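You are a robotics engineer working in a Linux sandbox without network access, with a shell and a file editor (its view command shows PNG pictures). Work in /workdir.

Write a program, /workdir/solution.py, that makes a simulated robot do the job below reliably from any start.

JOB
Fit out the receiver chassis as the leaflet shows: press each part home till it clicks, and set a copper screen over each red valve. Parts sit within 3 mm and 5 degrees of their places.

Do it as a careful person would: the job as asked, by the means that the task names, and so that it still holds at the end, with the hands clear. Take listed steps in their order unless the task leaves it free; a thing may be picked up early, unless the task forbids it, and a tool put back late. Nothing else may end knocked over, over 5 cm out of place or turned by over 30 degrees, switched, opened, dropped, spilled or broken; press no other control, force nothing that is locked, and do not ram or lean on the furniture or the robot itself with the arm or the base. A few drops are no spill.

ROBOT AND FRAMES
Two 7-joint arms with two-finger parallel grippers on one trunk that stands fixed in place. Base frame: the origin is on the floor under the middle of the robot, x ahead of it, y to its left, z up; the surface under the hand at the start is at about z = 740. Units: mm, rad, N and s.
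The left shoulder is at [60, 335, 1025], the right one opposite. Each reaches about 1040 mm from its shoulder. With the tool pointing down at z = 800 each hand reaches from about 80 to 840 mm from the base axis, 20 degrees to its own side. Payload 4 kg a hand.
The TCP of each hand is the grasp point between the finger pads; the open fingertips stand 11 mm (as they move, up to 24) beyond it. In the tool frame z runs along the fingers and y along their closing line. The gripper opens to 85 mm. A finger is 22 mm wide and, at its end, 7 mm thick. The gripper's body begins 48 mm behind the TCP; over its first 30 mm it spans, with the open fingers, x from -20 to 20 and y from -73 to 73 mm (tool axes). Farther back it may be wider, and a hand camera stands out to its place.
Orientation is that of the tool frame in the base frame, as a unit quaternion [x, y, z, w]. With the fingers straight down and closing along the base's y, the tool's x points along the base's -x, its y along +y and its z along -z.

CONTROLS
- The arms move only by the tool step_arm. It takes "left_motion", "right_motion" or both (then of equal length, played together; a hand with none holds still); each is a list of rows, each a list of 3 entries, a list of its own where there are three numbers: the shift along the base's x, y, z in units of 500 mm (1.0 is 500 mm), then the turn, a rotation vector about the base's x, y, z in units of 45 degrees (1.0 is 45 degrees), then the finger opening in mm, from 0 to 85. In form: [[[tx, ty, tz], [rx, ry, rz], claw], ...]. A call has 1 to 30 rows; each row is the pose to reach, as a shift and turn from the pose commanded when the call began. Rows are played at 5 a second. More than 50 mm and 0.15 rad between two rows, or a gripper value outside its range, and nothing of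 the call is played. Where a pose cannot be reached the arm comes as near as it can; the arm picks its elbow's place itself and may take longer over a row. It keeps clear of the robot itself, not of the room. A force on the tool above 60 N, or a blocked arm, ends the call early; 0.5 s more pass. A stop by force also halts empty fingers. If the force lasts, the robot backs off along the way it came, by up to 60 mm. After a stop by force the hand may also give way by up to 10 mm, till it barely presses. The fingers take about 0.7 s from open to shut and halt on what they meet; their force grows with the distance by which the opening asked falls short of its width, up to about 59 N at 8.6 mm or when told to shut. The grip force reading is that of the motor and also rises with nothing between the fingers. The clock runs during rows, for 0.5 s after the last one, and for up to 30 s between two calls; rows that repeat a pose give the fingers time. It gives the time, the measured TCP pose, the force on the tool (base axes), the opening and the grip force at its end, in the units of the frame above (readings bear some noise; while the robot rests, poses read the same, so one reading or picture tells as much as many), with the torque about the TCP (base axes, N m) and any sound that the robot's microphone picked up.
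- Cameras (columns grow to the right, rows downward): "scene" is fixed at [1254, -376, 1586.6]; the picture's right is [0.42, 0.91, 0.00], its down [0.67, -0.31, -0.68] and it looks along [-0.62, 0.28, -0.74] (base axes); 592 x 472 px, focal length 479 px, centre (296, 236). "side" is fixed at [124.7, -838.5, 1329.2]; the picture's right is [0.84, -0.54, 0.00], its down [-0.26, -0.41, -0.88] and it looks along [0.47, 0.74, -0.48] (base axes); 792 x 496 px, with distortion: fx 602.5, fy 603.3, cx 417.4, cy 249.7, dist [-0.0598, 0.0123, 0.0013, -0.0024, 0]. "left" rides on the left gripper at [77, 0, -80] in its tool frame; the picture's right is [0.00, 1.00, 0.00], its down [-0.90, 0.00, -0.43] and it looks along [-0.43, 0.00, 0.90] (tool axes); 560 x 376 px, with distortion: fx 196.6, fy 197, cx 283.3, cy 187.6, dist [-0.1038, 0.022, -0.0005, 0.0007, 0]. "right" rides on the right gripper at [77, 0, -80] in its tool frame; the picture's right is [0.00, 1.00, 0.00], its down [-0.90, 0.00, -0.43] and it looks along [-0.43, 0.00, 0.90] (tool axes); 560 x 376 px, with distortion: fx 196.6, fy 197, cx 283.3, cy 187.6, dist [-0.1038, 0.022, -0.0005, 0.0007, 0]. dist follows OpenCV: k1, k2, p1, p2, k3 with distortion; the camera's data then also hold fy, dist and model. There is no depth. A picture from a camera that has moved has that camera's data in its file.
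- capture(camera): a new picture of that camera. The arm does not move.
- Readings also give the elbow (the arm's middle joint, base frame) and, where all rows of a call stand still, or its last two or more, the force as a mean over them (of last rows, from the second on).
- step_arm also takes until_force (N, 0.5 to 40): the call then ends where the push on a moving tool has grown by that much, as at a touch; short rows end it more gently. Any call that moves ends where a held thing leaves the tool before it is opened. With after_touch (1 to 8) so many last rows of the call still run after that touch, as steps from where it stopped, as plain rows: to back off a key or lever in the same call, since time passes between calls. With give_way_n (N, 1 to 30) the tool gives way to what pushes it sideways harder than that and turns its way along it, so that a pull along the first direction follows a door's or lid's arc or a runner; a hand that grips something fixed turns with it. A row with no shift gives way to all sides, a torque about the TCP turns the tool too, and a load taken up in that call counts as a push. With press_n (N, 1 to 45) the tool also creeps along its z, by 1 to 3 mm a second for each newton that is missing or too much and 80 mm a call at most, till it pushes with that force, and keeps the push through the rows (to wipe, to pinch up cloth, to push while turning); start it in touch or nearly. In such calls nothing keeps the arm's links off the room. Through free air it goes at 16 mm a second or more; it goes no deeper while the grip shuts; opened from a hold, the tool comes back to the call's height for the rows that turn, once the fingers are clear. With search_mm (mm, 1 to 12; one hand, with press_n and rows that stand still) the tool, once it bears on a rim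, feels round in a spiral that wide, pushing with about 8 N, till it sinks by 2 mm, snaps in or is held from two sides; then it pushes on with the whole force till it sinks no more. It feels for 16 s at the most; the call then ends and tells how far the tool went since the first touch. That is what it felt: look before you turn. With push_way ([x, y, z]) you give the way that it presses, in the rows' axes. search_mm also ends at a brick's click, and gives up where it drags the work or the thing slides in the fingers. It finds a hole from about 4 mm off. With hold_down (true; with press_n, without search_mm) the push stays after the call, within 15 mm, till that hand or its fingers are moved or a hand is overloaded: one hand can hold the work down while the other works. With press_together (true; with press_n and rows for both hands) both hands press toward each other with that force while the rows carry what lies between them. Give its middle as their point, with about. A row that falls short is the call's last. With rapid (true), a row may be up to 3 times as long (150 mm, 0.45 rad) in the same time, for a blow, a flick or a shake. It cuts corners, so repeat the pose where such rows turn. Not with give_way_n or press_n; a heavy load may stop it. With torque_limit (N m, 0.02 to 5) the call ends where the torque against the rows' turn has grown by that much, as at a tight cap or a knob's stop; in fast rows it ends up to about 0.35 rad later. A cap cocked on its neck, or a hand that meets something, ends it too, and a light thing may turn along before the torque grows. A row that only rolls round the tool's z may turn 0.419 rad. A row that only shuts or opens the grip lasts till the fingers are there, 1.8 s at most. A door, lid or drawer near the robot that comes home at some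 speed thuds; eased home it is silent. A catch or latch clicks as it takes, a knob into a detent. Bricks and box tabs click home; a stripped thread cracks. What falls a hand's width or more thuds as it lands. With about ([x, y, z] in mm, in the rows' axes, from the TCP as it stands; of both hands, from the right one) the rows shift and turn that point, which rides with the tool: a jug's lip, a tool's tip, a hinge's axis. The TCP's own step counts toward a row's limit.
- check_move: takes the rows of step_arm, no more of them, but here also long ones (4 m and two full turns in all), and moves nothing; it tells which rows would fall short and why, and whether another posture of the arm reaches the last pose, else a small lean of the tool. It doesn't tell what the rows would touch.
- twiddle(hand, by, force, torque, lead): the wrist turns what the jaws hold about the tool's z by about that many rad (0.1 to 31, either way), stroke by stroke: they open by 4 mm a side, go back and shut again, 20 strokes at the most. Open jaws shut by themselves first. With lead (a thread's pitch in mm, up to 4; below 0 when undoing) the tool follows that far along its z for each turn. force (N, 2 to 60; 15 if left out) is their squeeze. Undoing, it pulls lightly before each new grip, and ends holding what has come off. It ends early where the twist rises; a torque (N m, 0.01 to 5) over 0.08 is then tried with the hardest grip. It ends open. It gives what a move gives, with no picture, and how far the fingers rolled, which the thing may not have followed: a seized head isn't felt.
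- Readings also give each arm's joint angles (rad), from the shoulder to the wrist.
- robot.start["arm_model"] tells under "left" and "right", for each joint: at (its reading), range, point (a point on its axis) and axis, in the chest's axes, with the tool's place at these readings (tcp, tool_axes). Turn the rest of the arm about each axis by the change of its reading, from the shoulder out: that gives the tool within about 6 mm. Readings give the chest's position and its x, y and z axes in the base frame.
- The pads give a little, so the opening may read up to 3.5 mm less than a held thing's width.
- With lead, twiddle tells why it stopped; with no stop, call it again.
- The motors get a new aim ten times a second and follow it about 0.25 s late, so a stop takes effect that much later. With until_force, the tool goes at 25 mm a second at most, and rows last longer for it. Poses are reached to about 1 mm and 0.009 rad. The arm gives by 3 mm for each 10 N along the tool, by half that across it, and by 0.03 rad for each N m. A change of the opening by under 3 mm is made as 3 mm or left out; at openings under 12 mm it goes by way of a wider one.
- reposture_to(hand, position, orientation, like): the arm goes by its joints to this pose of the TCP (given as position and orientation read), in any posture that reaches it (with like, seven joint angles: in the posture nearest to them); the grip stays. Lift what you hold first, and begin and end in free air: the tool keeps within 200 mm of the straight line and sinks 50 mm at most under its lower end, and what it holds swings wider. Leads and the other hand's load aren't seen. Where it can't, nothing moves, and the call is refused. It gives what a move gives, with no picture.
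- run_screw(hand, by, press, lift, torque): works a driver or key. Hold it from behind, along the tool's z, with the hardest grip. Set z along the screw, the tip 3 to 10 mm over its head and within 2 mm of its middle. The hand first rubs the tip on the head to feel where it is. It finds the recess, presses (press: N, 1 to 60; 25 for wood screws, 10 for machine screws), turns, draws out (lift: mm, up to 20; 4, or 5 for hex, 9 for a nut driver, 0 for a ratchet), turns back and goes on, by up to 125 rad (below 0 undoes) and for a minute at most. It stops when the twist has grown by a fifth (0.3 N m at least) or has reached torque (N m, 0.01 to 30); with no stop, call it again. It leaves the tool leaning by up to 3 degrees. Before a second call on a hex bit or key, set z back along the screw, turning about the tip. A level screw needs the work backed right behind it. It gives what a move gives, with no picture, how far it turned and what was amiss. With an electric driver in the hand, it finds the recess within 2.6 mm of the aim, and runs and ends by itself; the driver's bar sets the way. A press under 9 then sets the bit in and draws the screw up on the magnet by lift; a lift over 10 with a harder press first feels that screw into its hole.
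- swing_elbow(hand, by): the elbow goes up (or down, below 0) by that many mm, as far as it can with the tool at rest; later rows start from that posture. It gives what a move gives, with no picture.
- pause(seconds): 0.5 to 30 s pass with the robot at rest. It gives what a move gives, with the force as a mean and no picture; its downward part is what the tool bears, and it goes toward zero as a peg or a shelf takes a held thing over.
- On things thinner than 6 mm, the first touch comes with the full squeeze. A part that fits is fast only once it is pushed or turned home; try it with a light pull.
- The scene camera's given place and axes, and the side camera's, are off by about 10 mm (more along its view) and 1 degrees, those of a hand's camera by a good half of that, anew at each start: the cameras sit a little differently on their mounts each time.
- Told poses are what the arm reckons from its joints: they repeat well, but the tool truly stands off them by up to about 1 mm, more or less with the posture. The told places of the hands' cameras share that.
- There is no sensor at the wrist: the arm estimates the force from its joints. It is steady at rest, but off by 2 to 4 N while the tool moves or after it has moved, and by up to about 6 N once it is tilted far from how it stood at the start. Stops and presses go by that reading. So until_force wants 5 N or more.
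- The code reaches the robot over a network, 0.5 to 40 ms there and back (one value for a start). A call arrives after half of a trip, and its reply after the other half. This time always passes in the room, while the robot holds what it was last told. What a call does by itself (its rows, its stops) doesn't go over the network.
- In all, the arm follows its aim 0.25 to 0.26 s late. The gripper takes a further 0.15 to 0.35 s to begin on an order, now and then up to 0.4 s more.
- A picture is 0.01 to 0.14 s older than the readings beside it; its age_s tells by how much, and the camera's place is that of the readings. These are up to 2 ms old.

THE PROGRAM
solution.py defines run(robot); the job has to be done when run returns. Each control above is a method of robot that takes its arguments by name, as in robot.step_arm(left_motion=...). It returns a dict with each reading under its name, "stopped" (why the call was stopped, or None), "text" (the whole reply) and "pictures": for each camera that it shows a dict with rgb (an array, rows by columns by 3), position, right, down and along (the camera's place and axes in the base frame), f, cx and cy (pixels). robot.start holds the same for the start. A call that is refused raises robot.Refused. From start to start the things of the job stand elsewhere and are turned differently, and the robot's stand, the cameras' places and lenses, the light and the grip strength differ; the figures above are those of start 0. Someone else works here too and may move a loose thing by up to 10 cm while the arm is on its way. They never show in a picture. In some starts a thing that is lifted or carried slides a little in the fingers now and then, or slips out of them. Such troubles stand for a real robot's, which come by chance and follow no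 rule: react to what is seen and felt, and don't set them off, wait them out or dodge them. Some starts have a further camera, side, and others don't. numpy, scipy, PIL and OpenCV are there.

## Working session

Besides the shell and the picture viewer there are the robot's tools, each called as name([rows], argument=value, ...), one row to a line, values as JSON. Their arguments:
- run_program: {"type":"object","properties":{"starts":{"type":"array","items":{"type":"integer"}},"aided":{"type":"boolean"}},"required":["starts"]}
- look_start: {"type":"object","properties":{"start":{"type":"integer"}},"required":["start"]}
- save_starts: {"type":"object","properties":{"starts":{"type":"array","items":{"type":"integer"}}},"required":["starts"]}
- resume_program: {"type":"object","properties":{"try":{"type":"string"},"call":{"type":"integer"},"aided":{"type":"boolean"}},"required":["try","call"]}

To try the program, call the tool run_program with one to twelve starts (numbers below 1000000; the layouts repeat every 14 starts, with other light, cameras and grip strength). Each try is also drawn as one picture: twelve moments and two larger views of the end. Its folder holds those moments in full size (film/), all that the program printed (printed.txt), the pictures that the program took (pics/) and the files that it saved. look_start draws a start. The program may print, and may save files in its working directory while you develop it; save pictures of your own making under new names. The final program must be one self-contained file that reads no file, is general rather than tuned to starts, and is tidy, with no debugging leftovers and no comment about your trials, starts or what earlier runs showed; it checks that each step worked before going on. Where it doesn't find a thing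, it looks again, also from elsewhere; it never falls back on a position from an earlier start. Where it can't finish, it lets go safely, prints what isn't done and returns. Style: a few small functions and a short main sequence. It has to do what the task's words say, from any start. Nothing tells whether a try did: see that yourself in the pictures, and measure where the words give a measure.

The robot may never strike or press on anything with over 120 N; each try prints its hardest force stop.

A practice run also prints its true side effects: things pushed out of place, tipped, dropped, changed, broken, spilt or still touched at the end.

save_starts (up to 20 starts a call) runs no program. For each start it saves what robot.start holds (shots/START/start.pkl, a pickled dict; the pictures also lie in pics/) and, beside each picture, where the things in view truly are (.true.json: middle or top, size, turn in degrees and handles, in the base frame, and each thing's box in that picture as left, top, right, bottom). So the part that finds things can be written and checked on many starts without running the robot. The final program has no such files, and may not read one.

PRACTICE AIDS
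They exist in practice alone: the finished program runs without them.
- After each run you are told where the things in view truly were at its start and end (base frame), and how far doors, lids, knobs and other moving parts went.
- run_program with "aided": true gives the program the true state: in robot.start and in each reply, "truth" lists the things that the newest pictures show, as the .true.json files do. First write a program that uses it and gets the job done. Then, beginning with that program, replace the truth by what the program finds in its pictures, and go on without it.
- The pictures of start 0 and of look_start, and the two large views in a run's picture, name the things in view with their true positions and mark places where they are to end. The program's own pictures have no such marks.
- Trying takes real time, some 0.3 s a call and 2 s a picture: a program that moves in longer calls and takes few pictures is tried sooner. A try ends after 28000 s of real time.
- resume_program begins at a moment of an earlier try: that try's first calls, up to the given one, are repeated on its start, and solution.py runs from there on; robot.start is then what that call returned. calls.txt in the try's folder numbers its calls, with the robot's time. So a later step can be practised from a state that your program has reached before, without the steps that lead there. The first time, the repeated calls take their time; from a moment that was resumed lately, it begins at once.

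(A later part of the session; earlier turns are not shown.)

View /workdir/tmp/a.png

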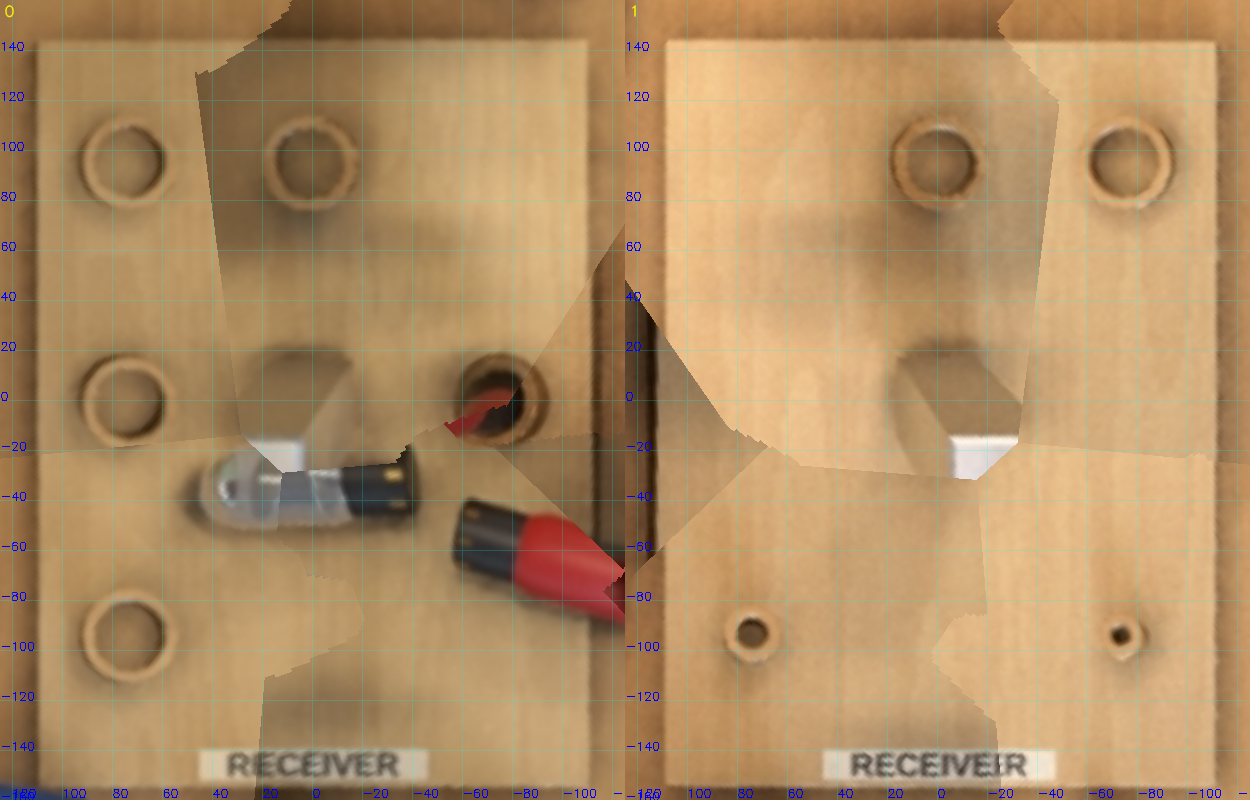

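View /workdir/tmp/b.png

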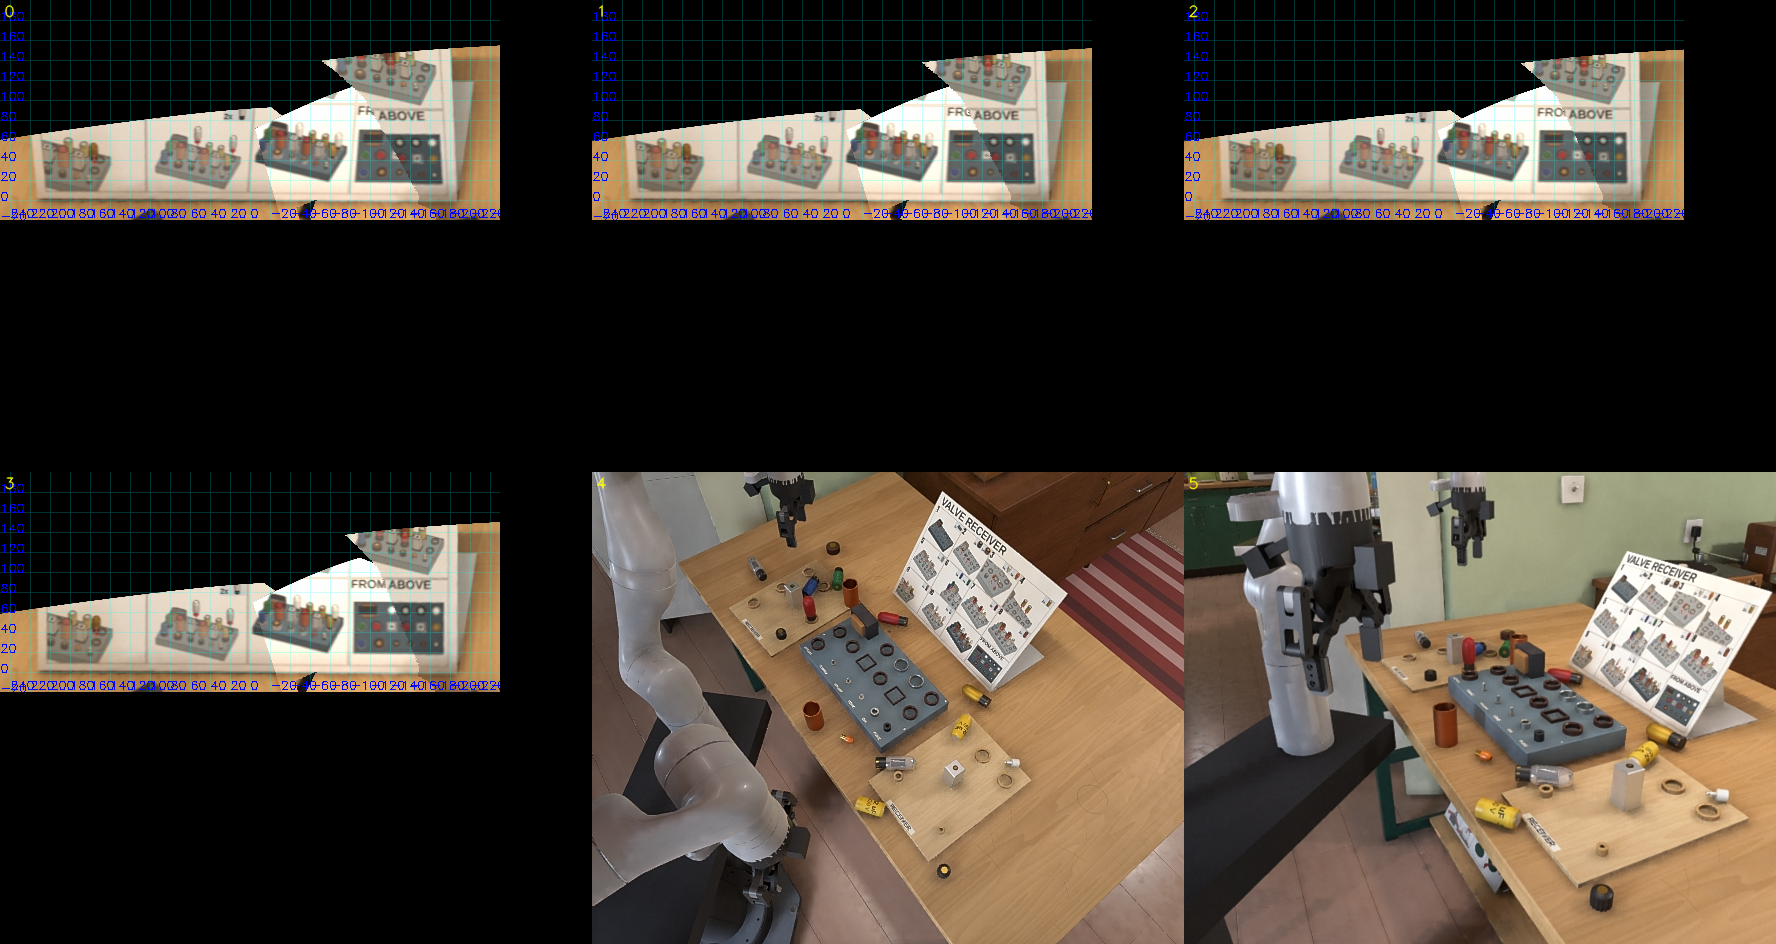

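```bash
cd /workdir; ls; ls src runs; cat src/a_geometry.py src/b_camera.py
```

```text
__pycache__
cam0.py
data.py
exp.py
fake.py
fit0.py
fit1.py
kin.py
kin0.py
kin1.py
m1.py
m2.py
m3.py
m4.py
meas0.py
pics
runs
shots
solution.py
src
start0
t1.py
t2.py
t3.py
tmp
v1.py
v2.py
view.py
runs:
003_start0
004_start0
005_start0
006_start0
006_start14
006_start28
006_start42
007_start0
007_start14
007_start28
007_start42
007_start56
007_start70
007_start84
007_start98
008_start100
008_start101
008_start102
008_start103
008_start104
008_start105
008_start106
008_start107
008_start108
008_start109
008_start110
008_start111

src:
__pycache__
a_geometry.py
b_camera.py
c_chassis.py
d_arm.py
e_motion.py
x_collect.py
import cv2
import numpy as np
from scipy.optimize import least_squares
from scipy.spatial.transform import Rotation

# ---------------------------------------------------------------- geometry

UP = np.array([0., 0., 1.])
TABLE = 740.


def norm(v):
    return np.linalg.norm(v, axis=-1)


def unit(v):
    return v / (norm(v)[..., None] + 1e-12)


def pose(p=(0, 0, 0), R=np.eye(3)):
    """Homogeneous matrices from positions and rotation matrices, one or many."""
    p, R = np.asarray(p, float), np.asarray(R, float)
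    T = np.zeros(np.broadcast_shapes(p.shape[:-1], R.shape[:-2]) + (4, 4))
    T[..., :3, :3], T[..., :3, 3], T[..., 3, 3] = R, p, 1
    return T


def turn(vector):
    vector = np.asarray(vector, float)
    return Rotation.from_rotvec(vector.reshape(-1, 3)).as_matrix().reshape(vector.shape + (3,))


def turn_y(angle):
    return turn(np.multiply.outer(angle, [0, 1, 0]))


def turn_z(angle):
    return turn(np.multiply.outer(angle, UP))


def axes(z, x):
    """Rotation with the given z axis and its x axis as near to x as can be."""
    z = unit(np.asarray(z, float))
    y = unit(np.cross(z, x))
    return np.stack([np.cross(y, z), y, np.broadcast_to(z, y.shape)], -1)


def inv(T):
    return np.linalg.inv(T)


def apply(T, points):
    return np.asarray(points) @ np.swapaxes(T[..., :3, :3], -1, -2) + T[..., None, :3, 3]


def point(T, p):
    return T[..., :3, :3] @ np.asarray(p, float) + T[..., :3, 3]


def raised(T, height):
    return pose(np.multiply.outer(height, UP)) @ T


def heading(v):
    return np.arctan2(v[..., 1], v[..., 0])


def level(angle):
    return np.stack([np.cos(angle), np.sin(angle), np.zeros_like(angle)], -1)


def angle_between(a, b):
    return np.arccos(np.clip((unit(a) * unit(b)).sum(-1), -1, 1))


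def grid(*values):
    return np.stack(np.meshgrid(*values, indexing='ij'), -1).reshape(-1, len(values)).astype(float)


# -------------------------------------------------------------- kinematics

SIDE = {'left': 1, 'right': -1}
JOINT_SIGN = {'left': np.array([-1, 1, 1, 1, 1, 1, 1]), 'right': np.array([1, 1, -1, 1, -1, 1, -1])}
UPPER_ARM, FOREARM, HAND = 420.6, 314.4, 309.3
JOINT_LOW = np.array([-3.05, 0.1, -3.05, 0.1, -3.05, 0.15, -3.05])
JOINT_HIGH = np.array([3.05, 2.2, 3.05, 2.53, 3.05, 2.04, 3.05])
HALF_TURN = np.diag([-1., -1., 1.])


def shoulder(hand):
    return np.array([60., 330. * SIDE[hand], 1025.])


def forward(hand, joints):
    """Tool poses for joint angles."""
    a = np.moveaxis(joints * JOINT_SIGN[hand], -1, 0)
    upper = turn_z(a[0]) @ turn_y(a[1])
    fore = upper @ turn_z(a[2]) @ turn_y(a[3])
    tool = fore @ turn_z(a[4]) @ turn_y(a[5]) @ turn_z(a[6]) @ HALF_TURN
    wrist = upper @ [0, 11.8 * SIDE[hand], UPPER_ARM] + fore @ [0, -12.7 * SIDE[hand], FOREARM]
    return pose(shoulder(hand) + wrist + tool[..., 2] * HAND, tool)


def inverse(hand, T, swivel):
    """Approximate joint angles for tool poses; swivel lowers the elbow outward."""
    reach = point(T, [0, 0, -HAND]) - shoulder(hand)
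    bend = np.arccos(np.clip((norm(reach) ** 2 - UPPER_ARM ** 2 - FOREARM ** 2) / (2 * UPPER_ARM * FOREARM), -1, 1))
    rise = np.arctan2(FOREARM * np.sin(bend), UPPER_ARM + FOREARM * np.cos(bend))
    upper = axes(reach, -UP) @ turn_z(-swivel * SIDE[hand]) @ turn_y(-rise)
    wrist = np.swapaxes(upper @ turn_y(bend), -1, -2) @ T[..., :3, :3] @ HALF_TURN

    def euler(M):
        return [heading(M[..., 2]), np.arccos(np.clip(M[..., 2, 2], -1, 1)), np.arctan2(M[..., 2, 1], -M[..., 2, 0])]
    return np.stack(np.broadcast_arrays(*euler(upper), bend, *euler(wrist)), -1) * JOINT_SIGN[hand]


def polish(hand, T, joints):
    """Exact joint angles next to approximate ones."""
    for _ in range(4):
        tried = forward(hand, joints + np.r_[np.zeros((1, 7)), np.eye(7) * 1e-4])
        miss = np.c_[(tried[:, :3, 3] - T[:3, 3]) / 300, Rotation.from_matrix(tried[:, :3, :3] @ T[:3, :3].T).as_rotvec()]
        joints = joints - np.linalg.pinv((miss[1:] - miss[0]).T * 1e4, 0.01) @ miss[0]
    return joints


def joint_room(joints):
    """Radians left to the nearest joint limit or singular posture."""
    return np.minimum(joints - JOINT_LOW, JOINT_HIGH - joints).min(-1)
from a_geometry import *
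from scipy.ndimage import map_coordinates

# ------------------------------------------------------------------ pictures


class View:
    """One picture with the place of its camera."""

    def __init__(self, picture, correction=np.eye(4)):
        self.rgb = picture['rgb'].astype(np.float32)
        frame = axes(picture['along'], picture['right'])
        self.told = pose(picture['position'], frame)
        self.pose = self.told @ correction
        self.focal = np.array([picture['f'], picture.get('fy', picture['f'])])
        self.centre = np.array([picture['cx'], picture['cy']]) - 0.5
        self.dist = picture.get('dist', np.zeros(5))
        self.size = np.array(self.rgb.shape[1::-1])
        self.clear = np.ones(self.rgb.shape[:2], np.uint8)

    @property
    def eye(self):
        return self.pose[:3, 3]

    def project(self, points):
        local = (points - self.eye) @ self.pose[:3, :3]
        depth = np.maximum(local[..., 2], 0.2 * norm(local))
        x, y = local[..., 0] / depth, local[..., 1] / depth
        k1, k2, p1, p2, k3 = self.dist
        r2 = x * x + y * y
        gain = 1 + r2 * (k1 + r2 * (k2 + r2 * k3))
        return np.stack([x * gain + 2 * p1 * x * y + p2 * (r2 + 2 * x * x),
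                         y * gain + 2 * p2 * x * y + p1 * (r2 + 2 * y * y)], -1) * self.focal + self.centre

    def lookup(self, image, pixels):
        """Nearest values of an image; 0 outside it and where the gripper is in the way."""
        at = np.rint(pixels).astype(int)
        u, v = np.clip(at[..., 0], 0, self.size[0] - 1), np.clip(at[..., 1], 0, self.size[1] - 1)
        return image[v, u] * ((u == at[..., 0]) & (v == at[..., 1]) & (self.clear[v, u] > 0))

    def shows(self, points):
        return self.lookup(self.clear, self.project(points)) > 0

    def cover(self, image, points, value, rim=0):
        """Paints the outline of a convex body into an image."""
        hull = cv2.convexHull(np.clip(self.project(points), -4000, 4000).round().astype(np.int32))
        cv2.fillConvexPoly(image, hull, value)
        if rim:
            cv2.polylines(image, [hull], True, value, 2 * rim)

    def across(self, points, tangents, outward):
        """Pixels of edge points, and the unit normals of those edges in the picture."""
        pixels = self.project(points)
        normals = unit(self.project(points + 0.1 * tangents) - pixels)[:, ::-1] * [1, -1]
        side = ((self.project(points + 0.1 * outward) - pixels) * normals).sum(-1)
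        return pixels, normals * np.where(side < 0, -1, 1)[:, None]


def scan(image, pixels, normals, steps):
    """Values of an image along a short line through each pixel."""
    at = pixels[:, None] + steps[:, None] * normals[:, None]
    return map_coordinates(image, [at[..., 1], at[..., 0]], order=1, mode='nearest')


def peaks(response, steps):
    """Place and height of each row's highest value; height 0 where that is no true peak."""
    rows, k = np.arange(len(response)), np.clip(response.argmax(1), 1, len(steps) - 2)
    before, top, after = response[rows, k - 1], response[rows, k], response[rows, k + 1]
    shift = np.clip(0.5 * (before - after) / np.minimum(before - 2 * top + after, -1e-6), -1, 1)
    return steps[k] + shift * (steps[1] - steps[0]), top * (top >= np.maximum(before, after))


def nudge(x):
    """Small motion from three shifts in mm and three turns in hundredths of a radian."""
    return pose(x[:3], turn(np.asarray(x[3:6]) / 100))
```

```bash
cd /workdir; cat src/c_chassis.py src/d_arm.py
```

```text
from b_camera import *

# ------------------------------------------------------------------- chassis
# Its frame: origin on the top in the middle row, x from the knobs to the back, y to the left.

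CHASSIS_TOP = 784.
CHASSIS_MIDDLE, CHASSIS_HALF = np.array([-5., 0., 0.]), np.array([100., 175.])
ROUND_SOCKETS = [(0, 150), (0, 90), (0, -30), (0, -150), (65, 30), (65, -150), (-67, 150)]
SQUARE_SOCKETS = [(0, 30), (0, -90)]


def socket_walls():
    """Points at the foot of the brown sockets' walls, their normals and the walls' heights."""
    circle = level(np.arange(24) * np.pi / 12 + 0.1)
    faces = level(np.repeat(np.arange(4), 6) * np.pi / 2)
    square = faces + np.cross(UP, faces) * np.tile(np.linspace(-0.7, 0.7, 6), 4)[:, None]
    walls = []
    for places, shape, normals, outer, inner, height in ((ROUND_SOCKETS, circle, circle, 17.9, 13.5, 9.),
                                                         (SQUARE_SOCKETS, square, faces, 19.5, 16.35, 6.3)):
        for x, y in places:
            for radius, side in ((outer, 1), (inner, -1)):
                walls.append(np.c_[[x, y, 0] + radius * shape, side * normals, np.full(24, height)])
    walls = np.vstack(walls)
    return walls[:, :3], walls[:, 3:6], walls[:, 6]


WALL_FOOT, WALL_NORMAL, WALL_HEIGHT = socket_walls()


def on_table(x, y, yaw, z):
    return pose(np.stack(np.broadcast_arrays(x, y, z), -1), turn_z(yaw))


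def spot_chassis(views):
    """Rough pose of the blue-grey rectangle with wood around it."""
    cell, xs, ys = 6., np.arange(-150, 1250, 6.), np.arange(-1100, 1100, 6.)
    cells = grid(xs, ys, [CHASSIS_TOP - 10]).reshape(len(xs), len(ys), 3)
    blue, wood = np.zeros((2,) + cells.shape[:2], np.float32)
    for view in views:
        red, green, b = np.moveaxis(np.log(cv2.blur(view.rgb, (3, 3)) + 8), -1, 0)
        pixels = view.project(cells)
        blue += view.lookup(((b - red > -0.05) & (green - red > 0.03) & (green > 3.9) & (green - b < 0.15)) * 1., pixels)
        wood += view.lookup(((b - red < -0.4) & (red > 4.4)) * 1., pixels)
    window = grid(np.arange(-40, 41) * cell, np.arange(-40, 41) * cell, [0]).reshape(81, 81, 3)
    best = (-np.inf,)
    for yaw in np.radians(np.arange(-90, 90, 3)):
        outside = (np.abs(window @ turn_z(yaw))[..., :2] - CHASSIS_HALF).max(-1)
        inner, border = (outside < 0) * 1., ((outside > 0) & (outside < 45)) * 1.
        score = (np.maximum(cv2.filter2D(blue, -1, inner / inner.sum() - 0.5 * border / border.sum()), 0)
                 * cv2.filter2D(wood, -1, border / border.sum()))
        i, j = np.unravel_index(score.argmax(), score.shape)
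        best = max(best, (score[i, j], xs[i], ys[j], yaw))
    return on_table(*best[1:], CHASSIS_TOP) @ pose(-CHASSIS_MIDDLE)


def paint_tone(view):
    """High on the chassis's paint, low on its brown sockets."""
    return cv2.GaussianBlur(view.rgb @ np.float32([-1, 0.5, 1]), (0, 0), 0.5)


def match_sockets(view, guesses):
    """The guess that puts the sockets on dark marks with paint beside them, and its score."""
    tone = np.clip(paint_tone(view), 15, 90)
    up = WALL_HEIGHT[::5, None] * UP
    dark = view.project(apply(guesses, WALL_FOOT[::5] - 2 * WALL_NORMAL[::5] + 0.7 * up))
    light = view.project(apply(guesses, WALL_FOOT[::5] + 6 * WALL_NORMAL[::5] + 0.3 * up))
    dark, light = view.lookup(tone, dark), view.lookup(tone, light)
    score = ((light - dark) * (light > 0) * (dark > 0)).mean(-1)
    return guesses[score.argmax()], score.max()


def around(T, reach, step, yaws):
    shifts = np.arange(-reach, reach + 0.1, step)
    x, y, yaw = grid(shifts, shifts, np.radians(yaws)).T
    return T @ on_table(x, y, yaw, 0.)


def socket_edges(view, chassis, reach):
    """Socket edges found within reach pixels: chassis points, their pixels and the edges' normals."""
    facing = ((point(inv(chassis), view.eye) - WALL_FOOT) * WALL_NORMAL).sum(-1) > 0
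    points = WALL_FOOT + np.where(facing, 0, WALL_HEIGHT)[:, None] * UP
    outward = WALL_NORMAL @ chassis[:3, :3].T
    pixels, normals = view.across(apply(chassis, points), np.cross(outward, UP), outward)
    steps = np.arange(-reach - 1, reach + 1.1, 0.5)
    tone = scan(paint_tone(view), pixels, normals, steps)
    offset, strength = peaks(tone[:, 2:] - tone[:, :-2], steps[1:-1])
    found = (strength > 5) & view.shows(apply(chassis, points))
    return points[found], (pixels + offset[:, None] * normals)[found], normals[found]


def edge_misses(view, T, edges):
    points, pixels, normals = edges
    return ((view.project(apply(T, points)) - pixels) * normals).sum(-1)


def solve(misses, count):
    return least_squares(misses, np.zeros(count), loss='soft_l1', f_scale=0.4, max_nfev=8).x


def fit_sockets(view, chassis):
    """Pose of the chassis as this one view has it, and the edges that agree with it."""
    for reach in (3, 2, 1.5):
        edges = socket_edges(view, chassis, reach)
        chassis = chassis @ nudge(solve(lambda x: np.r_[edge_misses(view, chassis @ nudge(x), edges), x * 0.1], 6))
    good = np.abs(edge_misses(view, chassis, edges)) < 0.7
    return chassis, [e[good] for e in edges]


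def calibrate(views, chassis):
    """Each hand camera's offset from its told place, and the chassis pose, from all views of the sockets."""
    hands, sightings = sorted({view.hand for view in views}), []
    for view in views:
        if view.shows(apply(chassis, WALL_FOOT)).mean() > 0.4:
            edges = fit_sockets(view, match_sockets(view, around(chassis, 22, 2, [-2, -1, 0, 1, 2]))[0])[1]
            if len(edges[0]) > 100:
                sightings.append((view, edges))

    def unpack(x):
        return dict(zip(hands, map(nudge, x[3:].reshape(-1, 6)))), chassis @ on_table(x[0], x[1], x[2] / 100, 0.)

    def misses(x):
        corrections, placed = unpack(x)
        for view in views:
            view.pose = view.told @ corrections[view.hand]
        return np.concatenate([edge_misses(view, placed, edges) for view, edges in sightings] + [x * 0.05])
    x = least_squares(misses, np.zeros(3 + 6 * len(hands)), loss='soft_l1').x
    return *unpack(x), len(sightings) >= 2 * len(hands) and np.median(np.abs(misses(x))) < 0.8
from c_chassis import *

# ---------------------------------------------------------------------- arms

CUBE = grid([-1, 1], [-1, 1], [-1, 1])
WRIST_BALLS = np.array([[0, 0, -100, 37], [0, 0, -135, 40], [0, 0, -170, 40], [0, 0, -205, 40], [0, 0, -240, 42],
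                        [0, 0, -275, 48], [0, 0, -310, 50], [84, 0, -97, 23], [52, 0, -118, 16], [-42, 0, -105, 20],
                        [57, -38, -157, 20], [57, 0, -157, 20], [57, 38, -157, 20]], float)


def fingertip(opening):
    """How far the fingertips stand beyond the TCP."""
    return np.sqrt(57.5 ** 2 - (opening / 2 - 5.5) ** 2) - 32.8


def gripper_links(opening):
    """The palm and the links of both fingers, each as rows of balls (x, y, z, radius) in the tool frame."""
    y, z = opening / 2, fingertip(opening)
    pad = np.r_[grid([-10.5, 0, 10.5], [y + 0.5, y + 6.5], [z - 0.5], [0.5]),
                grid([-7.5, 0, 7.5], [y + 3.5], z - np.array([5, 12, 20, 30]), [3.5])]
    knuckle, pin = grid([-13, 0, 13], [y + 7.5], [z - 44.5], [7]), grid([-6, 6], [y + 25.5], [z - 51], [8])
    back = np.r_[grid([-5, 5], [y + 9], z - np.array([11, 21, 31]), [4]), grid([-5, 5], [y + 16], [z - 40], [8]), pin]
    outer = np.r_[pin, grid([0], [40 + 0.25 * opening], [-58], [13]), grid([0], [49 + 0.13 * opening], [-80], [14])]
    inner = np.r_[knuckle, grid([-11, 11], [y / 2 + 10], [z / 2 - 62], [9])]
    fingers = [link * [1, side, 1, 1] for link in (pad, back, outer, inner) for side in (1, -1)]
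    return fingers + [grid([-6, 6], [-22, 0, 22], [-68], [21])]


def gripper_balls(opening):
    return np.vstack(gripper_links(opening) + [WRIST_BALLS])


class Arm:
    """One arm with its latest readings, its commanded pose and its camera."""

    def __init__(self, robot, hand):
        self.robot, self.hand = robot, hand
        self.correction, self.mounts = np.eye(4), []
        self.read(robot.start)
        self.aim, self.claw = self.pose, min(float(self.width), 85.)
        self.mount = inv(self.pose) @ View(robot.start['pictures'][hand]).told

    def read(self, reply):
        def value(name):
            return np.array(reply[f'{self.hand}_{name}'], float)
        self.pose = pose(value('position'), Rotation.from_quat(value('orientation')).as_matrix())
        self.joints, self.force, self.width = value('joint angles'), value('wrist_force'), value('grip_width')
        self.stopped, self.heard = reply['stopped'], str(reply.get('heard'))

    def move(self, goal=None, claw=None, step=45., rest=0, **options):
        """A straight move; False if it was stopped."""
        goal = self.aim if goal is None else goal
        self.claw = self.claw if claw is None else float(claw)
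        shift = goal[:3, 3] - self.aim[:3, 3]
        twist = Rotation.from_matrix(goal[:3, :3] @ self.aim[:3, :3].T).as_rotvec()
        count = int(max(min(norm(shift) / step, 29 - rest), norm(shift) / 48, norm(twist) / 0.14)) + 1
        shares = np.minimum(np.arange(1, count + rest + 1) / count, 1)
        rows = [[list(s * shift / 500), list(s * twist * 4 / np.pi), self.claw] for s in shares]
        self.read(self.robot.step_arm(**{self.hand + '_motion': rows}, **options))
        self.aim = self.pose if self.stopped or 'press_n' in options else goal
        return not self.stopped

    def swing(self, joints, goal=None):
        """A move along the straight line in joint space; False if it was stopped or refused."""
        start = self.joints
        count = int((np.abs(joints - start) * [1, 1, 1, 1, 0.7, 0.7, 0.2]).max() / 1.1) + 1
        for k in range(1, count + 1):
            like = start + (joints - start) * k / count
            T = goal if k == count and goal is not None else forward(self.hand, like)
            try:
                self.read(self.robot.reposture_to(hand=self.hand, position=list(T[:3, 3]), like=list(like),
                                                  orientation=list(Rotation.from_matrix(T[:3, :3]).as_quat())))
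            except self.robot.Refused:
                return False
            self.aim = self.pose if self.stopped else T
            if self.stopped:
                return False
        return True

    def look(self):
        """A picture of the hand's camera."""
        view = View(self.robot.capture(camera=self.hand)['pictures'][self.hand], self.correction)
        self.mounts.append(inv(self.pose) @ view.told)
        self.mount = np.median(self.mounts, 0)
        view.hand, view.opening, view.tool = self.hand, float(self.width), view.told @ inv(self.mount)
        return mask_gripper(view)


def mask_gripper(view):
    view.clear[:] = 1
    for link in gripper_links(view.opening):
        corners = (link[:, None, :3] + link[:, None, 3:] * CUBE * 0.75).reshape(-1, 3)
        view.cover(view.clear, apply(view.tool, corners), 0, rim=2)
    return view
```

```bash
cd /workdir; cat src/e_motion.py src/x_collect.py data.py view.py fake.py solution.py
```

```text
from d_arm import *

# ------------------------------------------------------ obstacles and travel
# An obstacle is an upright prism: x, y, yaw, half length, half width, corner radius, top, slope of the top.

SWIVELS = np.array([-0.3, 0.1, 0.5, 0.9, 1.3])
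LONGEST_REACH = 726.


def prism(T, x, y, top, half=(0, 0), radius=0., slope=0.):
    """An obstacle given in the level frame T."""
    at = point(T, [x, y, top])
    return [at[0], at[1], heading(T[:3, 0]), *half, radius, at[2], slope]


def distances(points, prisms):
    """Signed distance from each point to each prism."""
    x, y, yaw, half_x, half_y, radius, top, slope = np.asarray(prisms, np.float32).T
    px, py, pz = np.moveaxis(np.asarray(points, np.float32)[..., None, :], -1, 0)
    u, v = (px - x) * np.cos(yaw) + (py - y) * np.sin(yaw), (py - y) * np.cos(yaw) - (px - x) * np.sin(yaw)
    a, b = np.abs(u) - half_x, np.abs(v) - half_y
    beside = np.sqrt(np.maximum(a, 0) ** 2 + np.maximum(b, 0) ** 2) + np.minimum(np.maximum(a, b), 0) - radius
    above = (pz - top - slope * np.clip(u, -half_x, half_x)) / np.sqrt(1 + slope ** 2)
    return np.sqrt(np.maximum(beside, 0) ** 2 + np.maximum(above, 0) ** 2) + np.minimum(np.maximum(beside, above), 0)


def clearance(T, balls, prisms, enough=40.):
    """Least gap between the balls, carried by each of the poses T, and the prisms."""
    centres = apply(T.reshape(-1, 4, 4), balls[:, :3])
    gaps = np.full(len(centres), enough)
    for obstacle in np.asarray(prisms):
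        extent = np.hypot(obstacle[3], obstacle[4]) + obstacle[5] + enough + balls[:, 3]
        near = ((centres[..., 2] < obstacle[6] + abs(obstacle[7]) * obstacle[3] + enough + balls[:, 3])
                & (np.abs(centres[..., 0] - obstacle[0]) < extent) & (np.abs(centres[..., 1] - obstacle[1]) < extent))
        rows, columns = np.nonzero(near)
        np.minimum.at(gaps, rows, distances(centres[rows, columns], [obstacle])[:, 0] - balls[columns, 3])
    return gaps.reshape(T.shape[:-2])


def postures(hand, T, lift=0.):
    """Joint angles for each pose and swivel that serve up to lift mm higher, and their cost (inf: none)."""
    T = T[..., None, :, :]
    low, high = inverse(hand, T, SWIVELS), inverse(hand, raised(T, lift), SWIVELS)
    reach = np.maximum(*[norm(point(P, [0, 0, -HAND]) - shoulder(hand)) for P in (T, raised(T, lift))])
    room = np.minimum(joint_room(low), joint_room(high))
    cost = (np.maximum(0.45 - room, 0) * 6 + np.maximum(reach - 705, 0) * 0.05 + np.abs(SWIVELS - 0.5) * 0.4)
    return high, np.where((room > 0.17) & (reach < LONGEST_REACH) & (np.abs(high - low).max(-1) < 0.9), cost, np.inf)


def route_is_free(hand, route, balls, prisms):
    path = np.vstack([np.linspace(a, b, 30) for a, b in zip(route, route[1:])])
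    gaps = clearance(forward(hand, path), balls, prisms)
    return joint_room(path[1:]).min() > min(0, joint_room(path[0])) and gaps.min() > min(14, gaps[0] - 2, gaps[-1] - 2)


def travel(arm, goal, joints, balls, prisms):
    """Takes the hand to a pose in free air by the lowest route that is clear; False if it did not get there."""
    start, end = arm.joints, polish(arm.hand, goal, joints)
    routes = [[start, end]]
    for lift in (0.08, 0.16, 0.28, 0.45):
        for fold in (0., 0.5):
            up = np.array([0, -lift - fold / 2, 0, fold, 0, 0, 0])
            routes += [[start, (start + end) / 2 + up, end], [start, start + up, end + up, end]]
    for route in routes:
        if route_is_free(arm.hand, route, balls, prisms):
            return all(arm.swing(via) for via in route[1:-1]) and arm.swing(end, goal)
    return False


def go_look(arm, spot, distance, prisms, yaw=None):
    """A picture of a spot from as steeply above as the arm can get; None if it cannot get near."""
    outward = heading(spot - shoulder(arm.hand))
    roll, lean, side = grid(np.radians([-50, -25, 0, 25, 50]) if yaw is None else [yaw], np.radians(np.arange(0, 50, 8)),
                            np.radians([0, -60, 60])).T
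    along = level(outward + side) * np.sin(lean)[:, None] - UP * np.cos(lean)[:, None]
    cameras = pose(spot - distance * along, axes(along, level(outward + roll - np.pi / 2)))
    tools = cameras @ inv(arm.mount)
    balls = gripper_balls(arm.claw)
    joints, cost = postures(arm.hand, tools)
    cost = cost + 0.5 * np.abs(joints - arm.joints).max(-1) + 4 * lean[:, None]
    cost[clearance(tools, balls, prisms) < 15] = np.inf
    for k, s in zip(*np.unravel_index(np.argsort(cost, None)[:3], cost.shape)):
        if cost[k, s] < np.inf and travel(arm, tools[k], joints[k, s], balls, prisms):
            return arm.look()
    return None


def rest_pose(hand):
    return pose([300, 480 * SIDE[hand], 1040], axes([0.35, 0.2 * SIDE[hand], -1], [1, 0, 0]))


def park(arm, prisms):
    goal = rest_pose(arm.hand)
    if norm(arm.pose[:3, 3] - goal[:3, 3]) < 20:
        return True
    tools = goal @ pose(R=turn_z(np.radians([0, 60, -60, 110, -110])))
    joints, cost = postures(arm.hand, tools)
    k, s = np.unravel_index((cost + np.abs(joints - arm.joints).max(-1)).argmin(), cost.shape)
    return travel(arm, tools[k], joints[k, s], gripper_balls(arm.claw), prisms)
from e_motion import *
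import pickle,time
np.set_printoptions(suppress=True,precision=2,linewidth=200)
BASE=np.eye(4)
def uncharted(chassis):
    return [prism(BASE,600,0,842,(2000,2000)), prism(chassis,290,0,150,(150,280),slope=1.2)]
def find_chassis(arm,rough):
    view=go_look(arm,rough[:3,3],230,uncharted(rough))
    if view is None: return None
    rough=spot_chassis([view])
    flips=[rough,rough@pose(2*CHASSIS_MIDDLE,HALF_TURN)]
    found=[match_sockets(view,around(T,42,3,np.arange(-9,10,1.5))) for T in flips]
    print('chassis',rough[:3,3],[(g[:3,3],s) for g,s in found])
    return max(found,key=lambda f:f[1])[0],view
class Rec:
    def __init__(s,robot): s.r=robot; s.start=robot.start; s.Refused=robot.Refused; s.log=[]; s.last=dict(robot.start)
    def __getattr__(s,n):
        def f(**k):
            try: r=getattr(s.r,n)(**k)
            except s.Refused as e: print('REFUSED',n,e); raise
            if n=='capture': s.log.append(dict(hand=k['camera'],pic=r['pictures'][k['camera']],truth=r.get('truth'),st={a:b for a,b in s.last.items() if a not in('truth','pictures')},tag=s.tag))
            else: s.last=r
            if r['stopped']: print('STOP',r['stopped'])
            return r
        return f
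def run(robot):
    robot=Rec(robot); robot.tag='cal'
    arms=[Arm(robot,h) for h in SIDE]
    chassis=spot_chassis([View(p) for p in robot.start['pictures'].values()])
    arms.sort(key=lambda a:norm(shoulder(a.hand)-chassis[:3,3]))
    park(arms[1],uncharted(chassis))
    cal={}
    for arm in arms:
        if norm(shoulder(arm.hand)-chassis[:3,3])>900: continue
        robot.tag='cal'
        views=[]
        if arm is arms[0]:
            chassis,v=find_chassis(arm,chassis); views=[v]
        s=SIDE[arm.hand]
        for y,yaw,d in((-70,55,200),(0,-5,195),(90,-75,200)):
            v=go_look(arm,point(chassis,[-20,y*s,0]),d,uncharted(chassis),np.radians(yaw)*s)
            if v is not None: views.append(v)
        S=[]
        for v in views:
            G,sc=match_sockets(v,around(chassis,20,2,[-2,-1,0,1,2])); F,e=fit_sockets(v,G); S.append((v,e)); print('  ',round(sc,1),len(e[0]),end='')
        arm.correction,chassis,res=calibrate(S,chassis)
        cal[arm.hand]=(arm.correction,chassis)
        print('\n',arm.hand,arm.correction[:3,3],Rotation.from_matrix(arm.correction[:3,:3]).as_rotvec()*100,chassis[:3,3],np.degrees(heading(chassis[:3,0])).round(2),round(res,2),robot.last['time_s'])
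        robot.tag='survey'
        both=all(norm(shoulder(a.hand)-chassis[:3,3])<900 for a in arms)
        for side in ([s] if both else [-s,s]):
            for x,y in((90,250),(60,490),(-150,470),(-170,230)):
                v=go_look(arm,point(chassis,[x,y*side,-30]),250,uncharted(chassis))
                if v is None: print('no view',x,y*side)
        park(arm,uncharted(chassis))
    print('time',robot.last['time_s'])
    pickle.dump(dict(log=robot.log,cal=cal),open('log.pkl','wb'))
import sys; sys.path.insert(0,'/workdir/src')
from e_motion import *
import pickle,time,os,json,glob
from view import sheet
np.set_printoptions(suppress=True,precision=2,linewidth=200)
class Fake:
    def __init__(s,r): s.start=dict(r['st'],pictures={r['hand']:r['pic']})
    def capture(s,camera): return s.start
KS=[int(p.split('start')[1].split('/')[0]) for p in sorted(glob.glob('/workdir/runs/00[89]_start*/log.pkl'))]
def load(k):
    path=glob.glob(f'/workdir/runs/00[89]_start{k}/log.pkl')[0]; D=pickle.load(open(path,'rb'))
    V=[Arm(Fake(r),r['hand']).look() for r in D['log']]
    f=f'/workdir/tmp/cal_{k}.pkl'
    if not os.path.exists(f): pickle.dump(calibrate(V,list(D['cal'].values())[0][1]),open(f,'wb'))
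    cor,C,ok=pickle.load(open(f,'rb'))
    for v in V: v.pose=v.told@cor[v.hand]; mask_gripper(v)
    truth={}
    for r in D['log']:
        for t in r['truth']: truth[(t['name'],tuple(t['centre']))]=t
    return V,C,list(truth.values()),cor,ok,D
def mosaic(V,C,z,x=(-260,420),y=(-700,700),res=1.):
    xs,ys=np.arange(x[1],x[0],-res),np.arange(y[1],y[0],-res)
    P=apply(C,grid(xs,ys,[z-784])).reshape(len(xs),len(ys),3); best=np.full(P.shape[:2],1e9); out=np.zeros(P.shape,np.uint8)
    for v in V:
        uv=v.project(P).astype(np.float32); d=np.where(v.lookup(v.clear,uv)>0,norm(P-v.eye),1e9); m=d<best; best[m]=d[m]
        out[m]=np.clip(cv2.remap(v.rgb,uv[...,0],uv[...,1],cv2.INTER_LINEAR),0,255)[m]
    return out
if __name__=='__main__':
    for k in KS:
        t=time.time(); V,C,truth,cor,ok,D=load(k)
        print(k,C[:2,3],np.degrees(heading(C[:3,0])).round(2),ok,[np.r_[c[:3,3],Rotation.from_matrix(c[:3,:3]).as_rotvec()*100] for c in cor.values()],len(truth),round(time.time()-t,1))
    print(truth[0])
    sheet([mosaic(*load(k)[:2],744,res=1.6) for k in (100,102,105,107,110,111)],'tmp/a.png',2)
import cv2, numpy as np
def sheet(ims,path,cols=3,scale=1.0,labels=None,flip=False):
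    out=[]
    for i,im in enumerate(ims):
        im=np.ascontiguousarray(im[::-1,::-1,::-1] if flip else im[...,::-1])
        if scale!=1: im=cv2.resize(im,None,fx=scale,fy=scale,interpolation=cv2.INTER_CUBIC if scale>1 else cv2.INTER_AREA)
        cv2.putText(im,str(labels[i] if labels else i),(4,16),0,0.5,(0,255,255),1,cv2.LINE_AA)
        out.append(im)
    H=max(i.shape[0] for i in out); W=max(i.shape[1] for i in out)
    out=[np.pad(i,((0,H-i.shape[0]),(0,W-i.shape[1]),(0,0))) for i in out]
    while len(out)%cols: out.append(np.zeros_like(out[0]))
    cv2.imwrite(path,np.vstack([np.hstack(out[j:j+cols]) for j in range(0,len(out),cols)]))
import sys; sys.path.insert(0,'/workdir/src')
from x_collect import *
class Fake:
    class Refused(Exception): pass
    def __init__(s,k): s.start=pickle.load(open(f'/workdir/shots/{k}/start.pkl','rb')); s.st=dict(s.start)
    def reposture_to(s,hand,position,orientation,like):
        dq=np.abs(np.array(like)-s.st[hand+'_joint angles']).max()
        s.st=dict(s.st); s.st.update({hand+'_position':position,hand+'_orientation':orientation,hand+'_joint angles':like,'time_s':s.st['time_s']+dq/.337+.5})
        print(hand,np.round(position),np.array(like),round(s.st['time_s'])); return s.st
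    def capture(s,camera): return dict(s.start)
for k in (3,12):
    r=Fake(k); chassis=spot_chassis([View(p) for p in r.start['pictures'].values()])
    for h in SIDE:
        arm=Arm(r,h); arm.look=lambda:1; s=SIDE[h]
        for y,yaw,d in((-70,55,200),(0,-5,195),(90,-75,200)): print(go_look(arm,point(chassis,[-20,y*s,0]),d,uncharted(chassis),np.radians(yaw)*s))
        for side in ([s] if k!=12 else [-s,s]):
          for x,y in((90,250),(60,490),(-150,470),(-170,230)): print(go_look(arm,point(chassis,[x,y*side,-30]),250,uncharted(chassis)))
        print(park(arm,uncharted(chassis)))
        if k==12: break
import sys; sys.path.insert(0,'/workdir/src')
from x_collect import run
```

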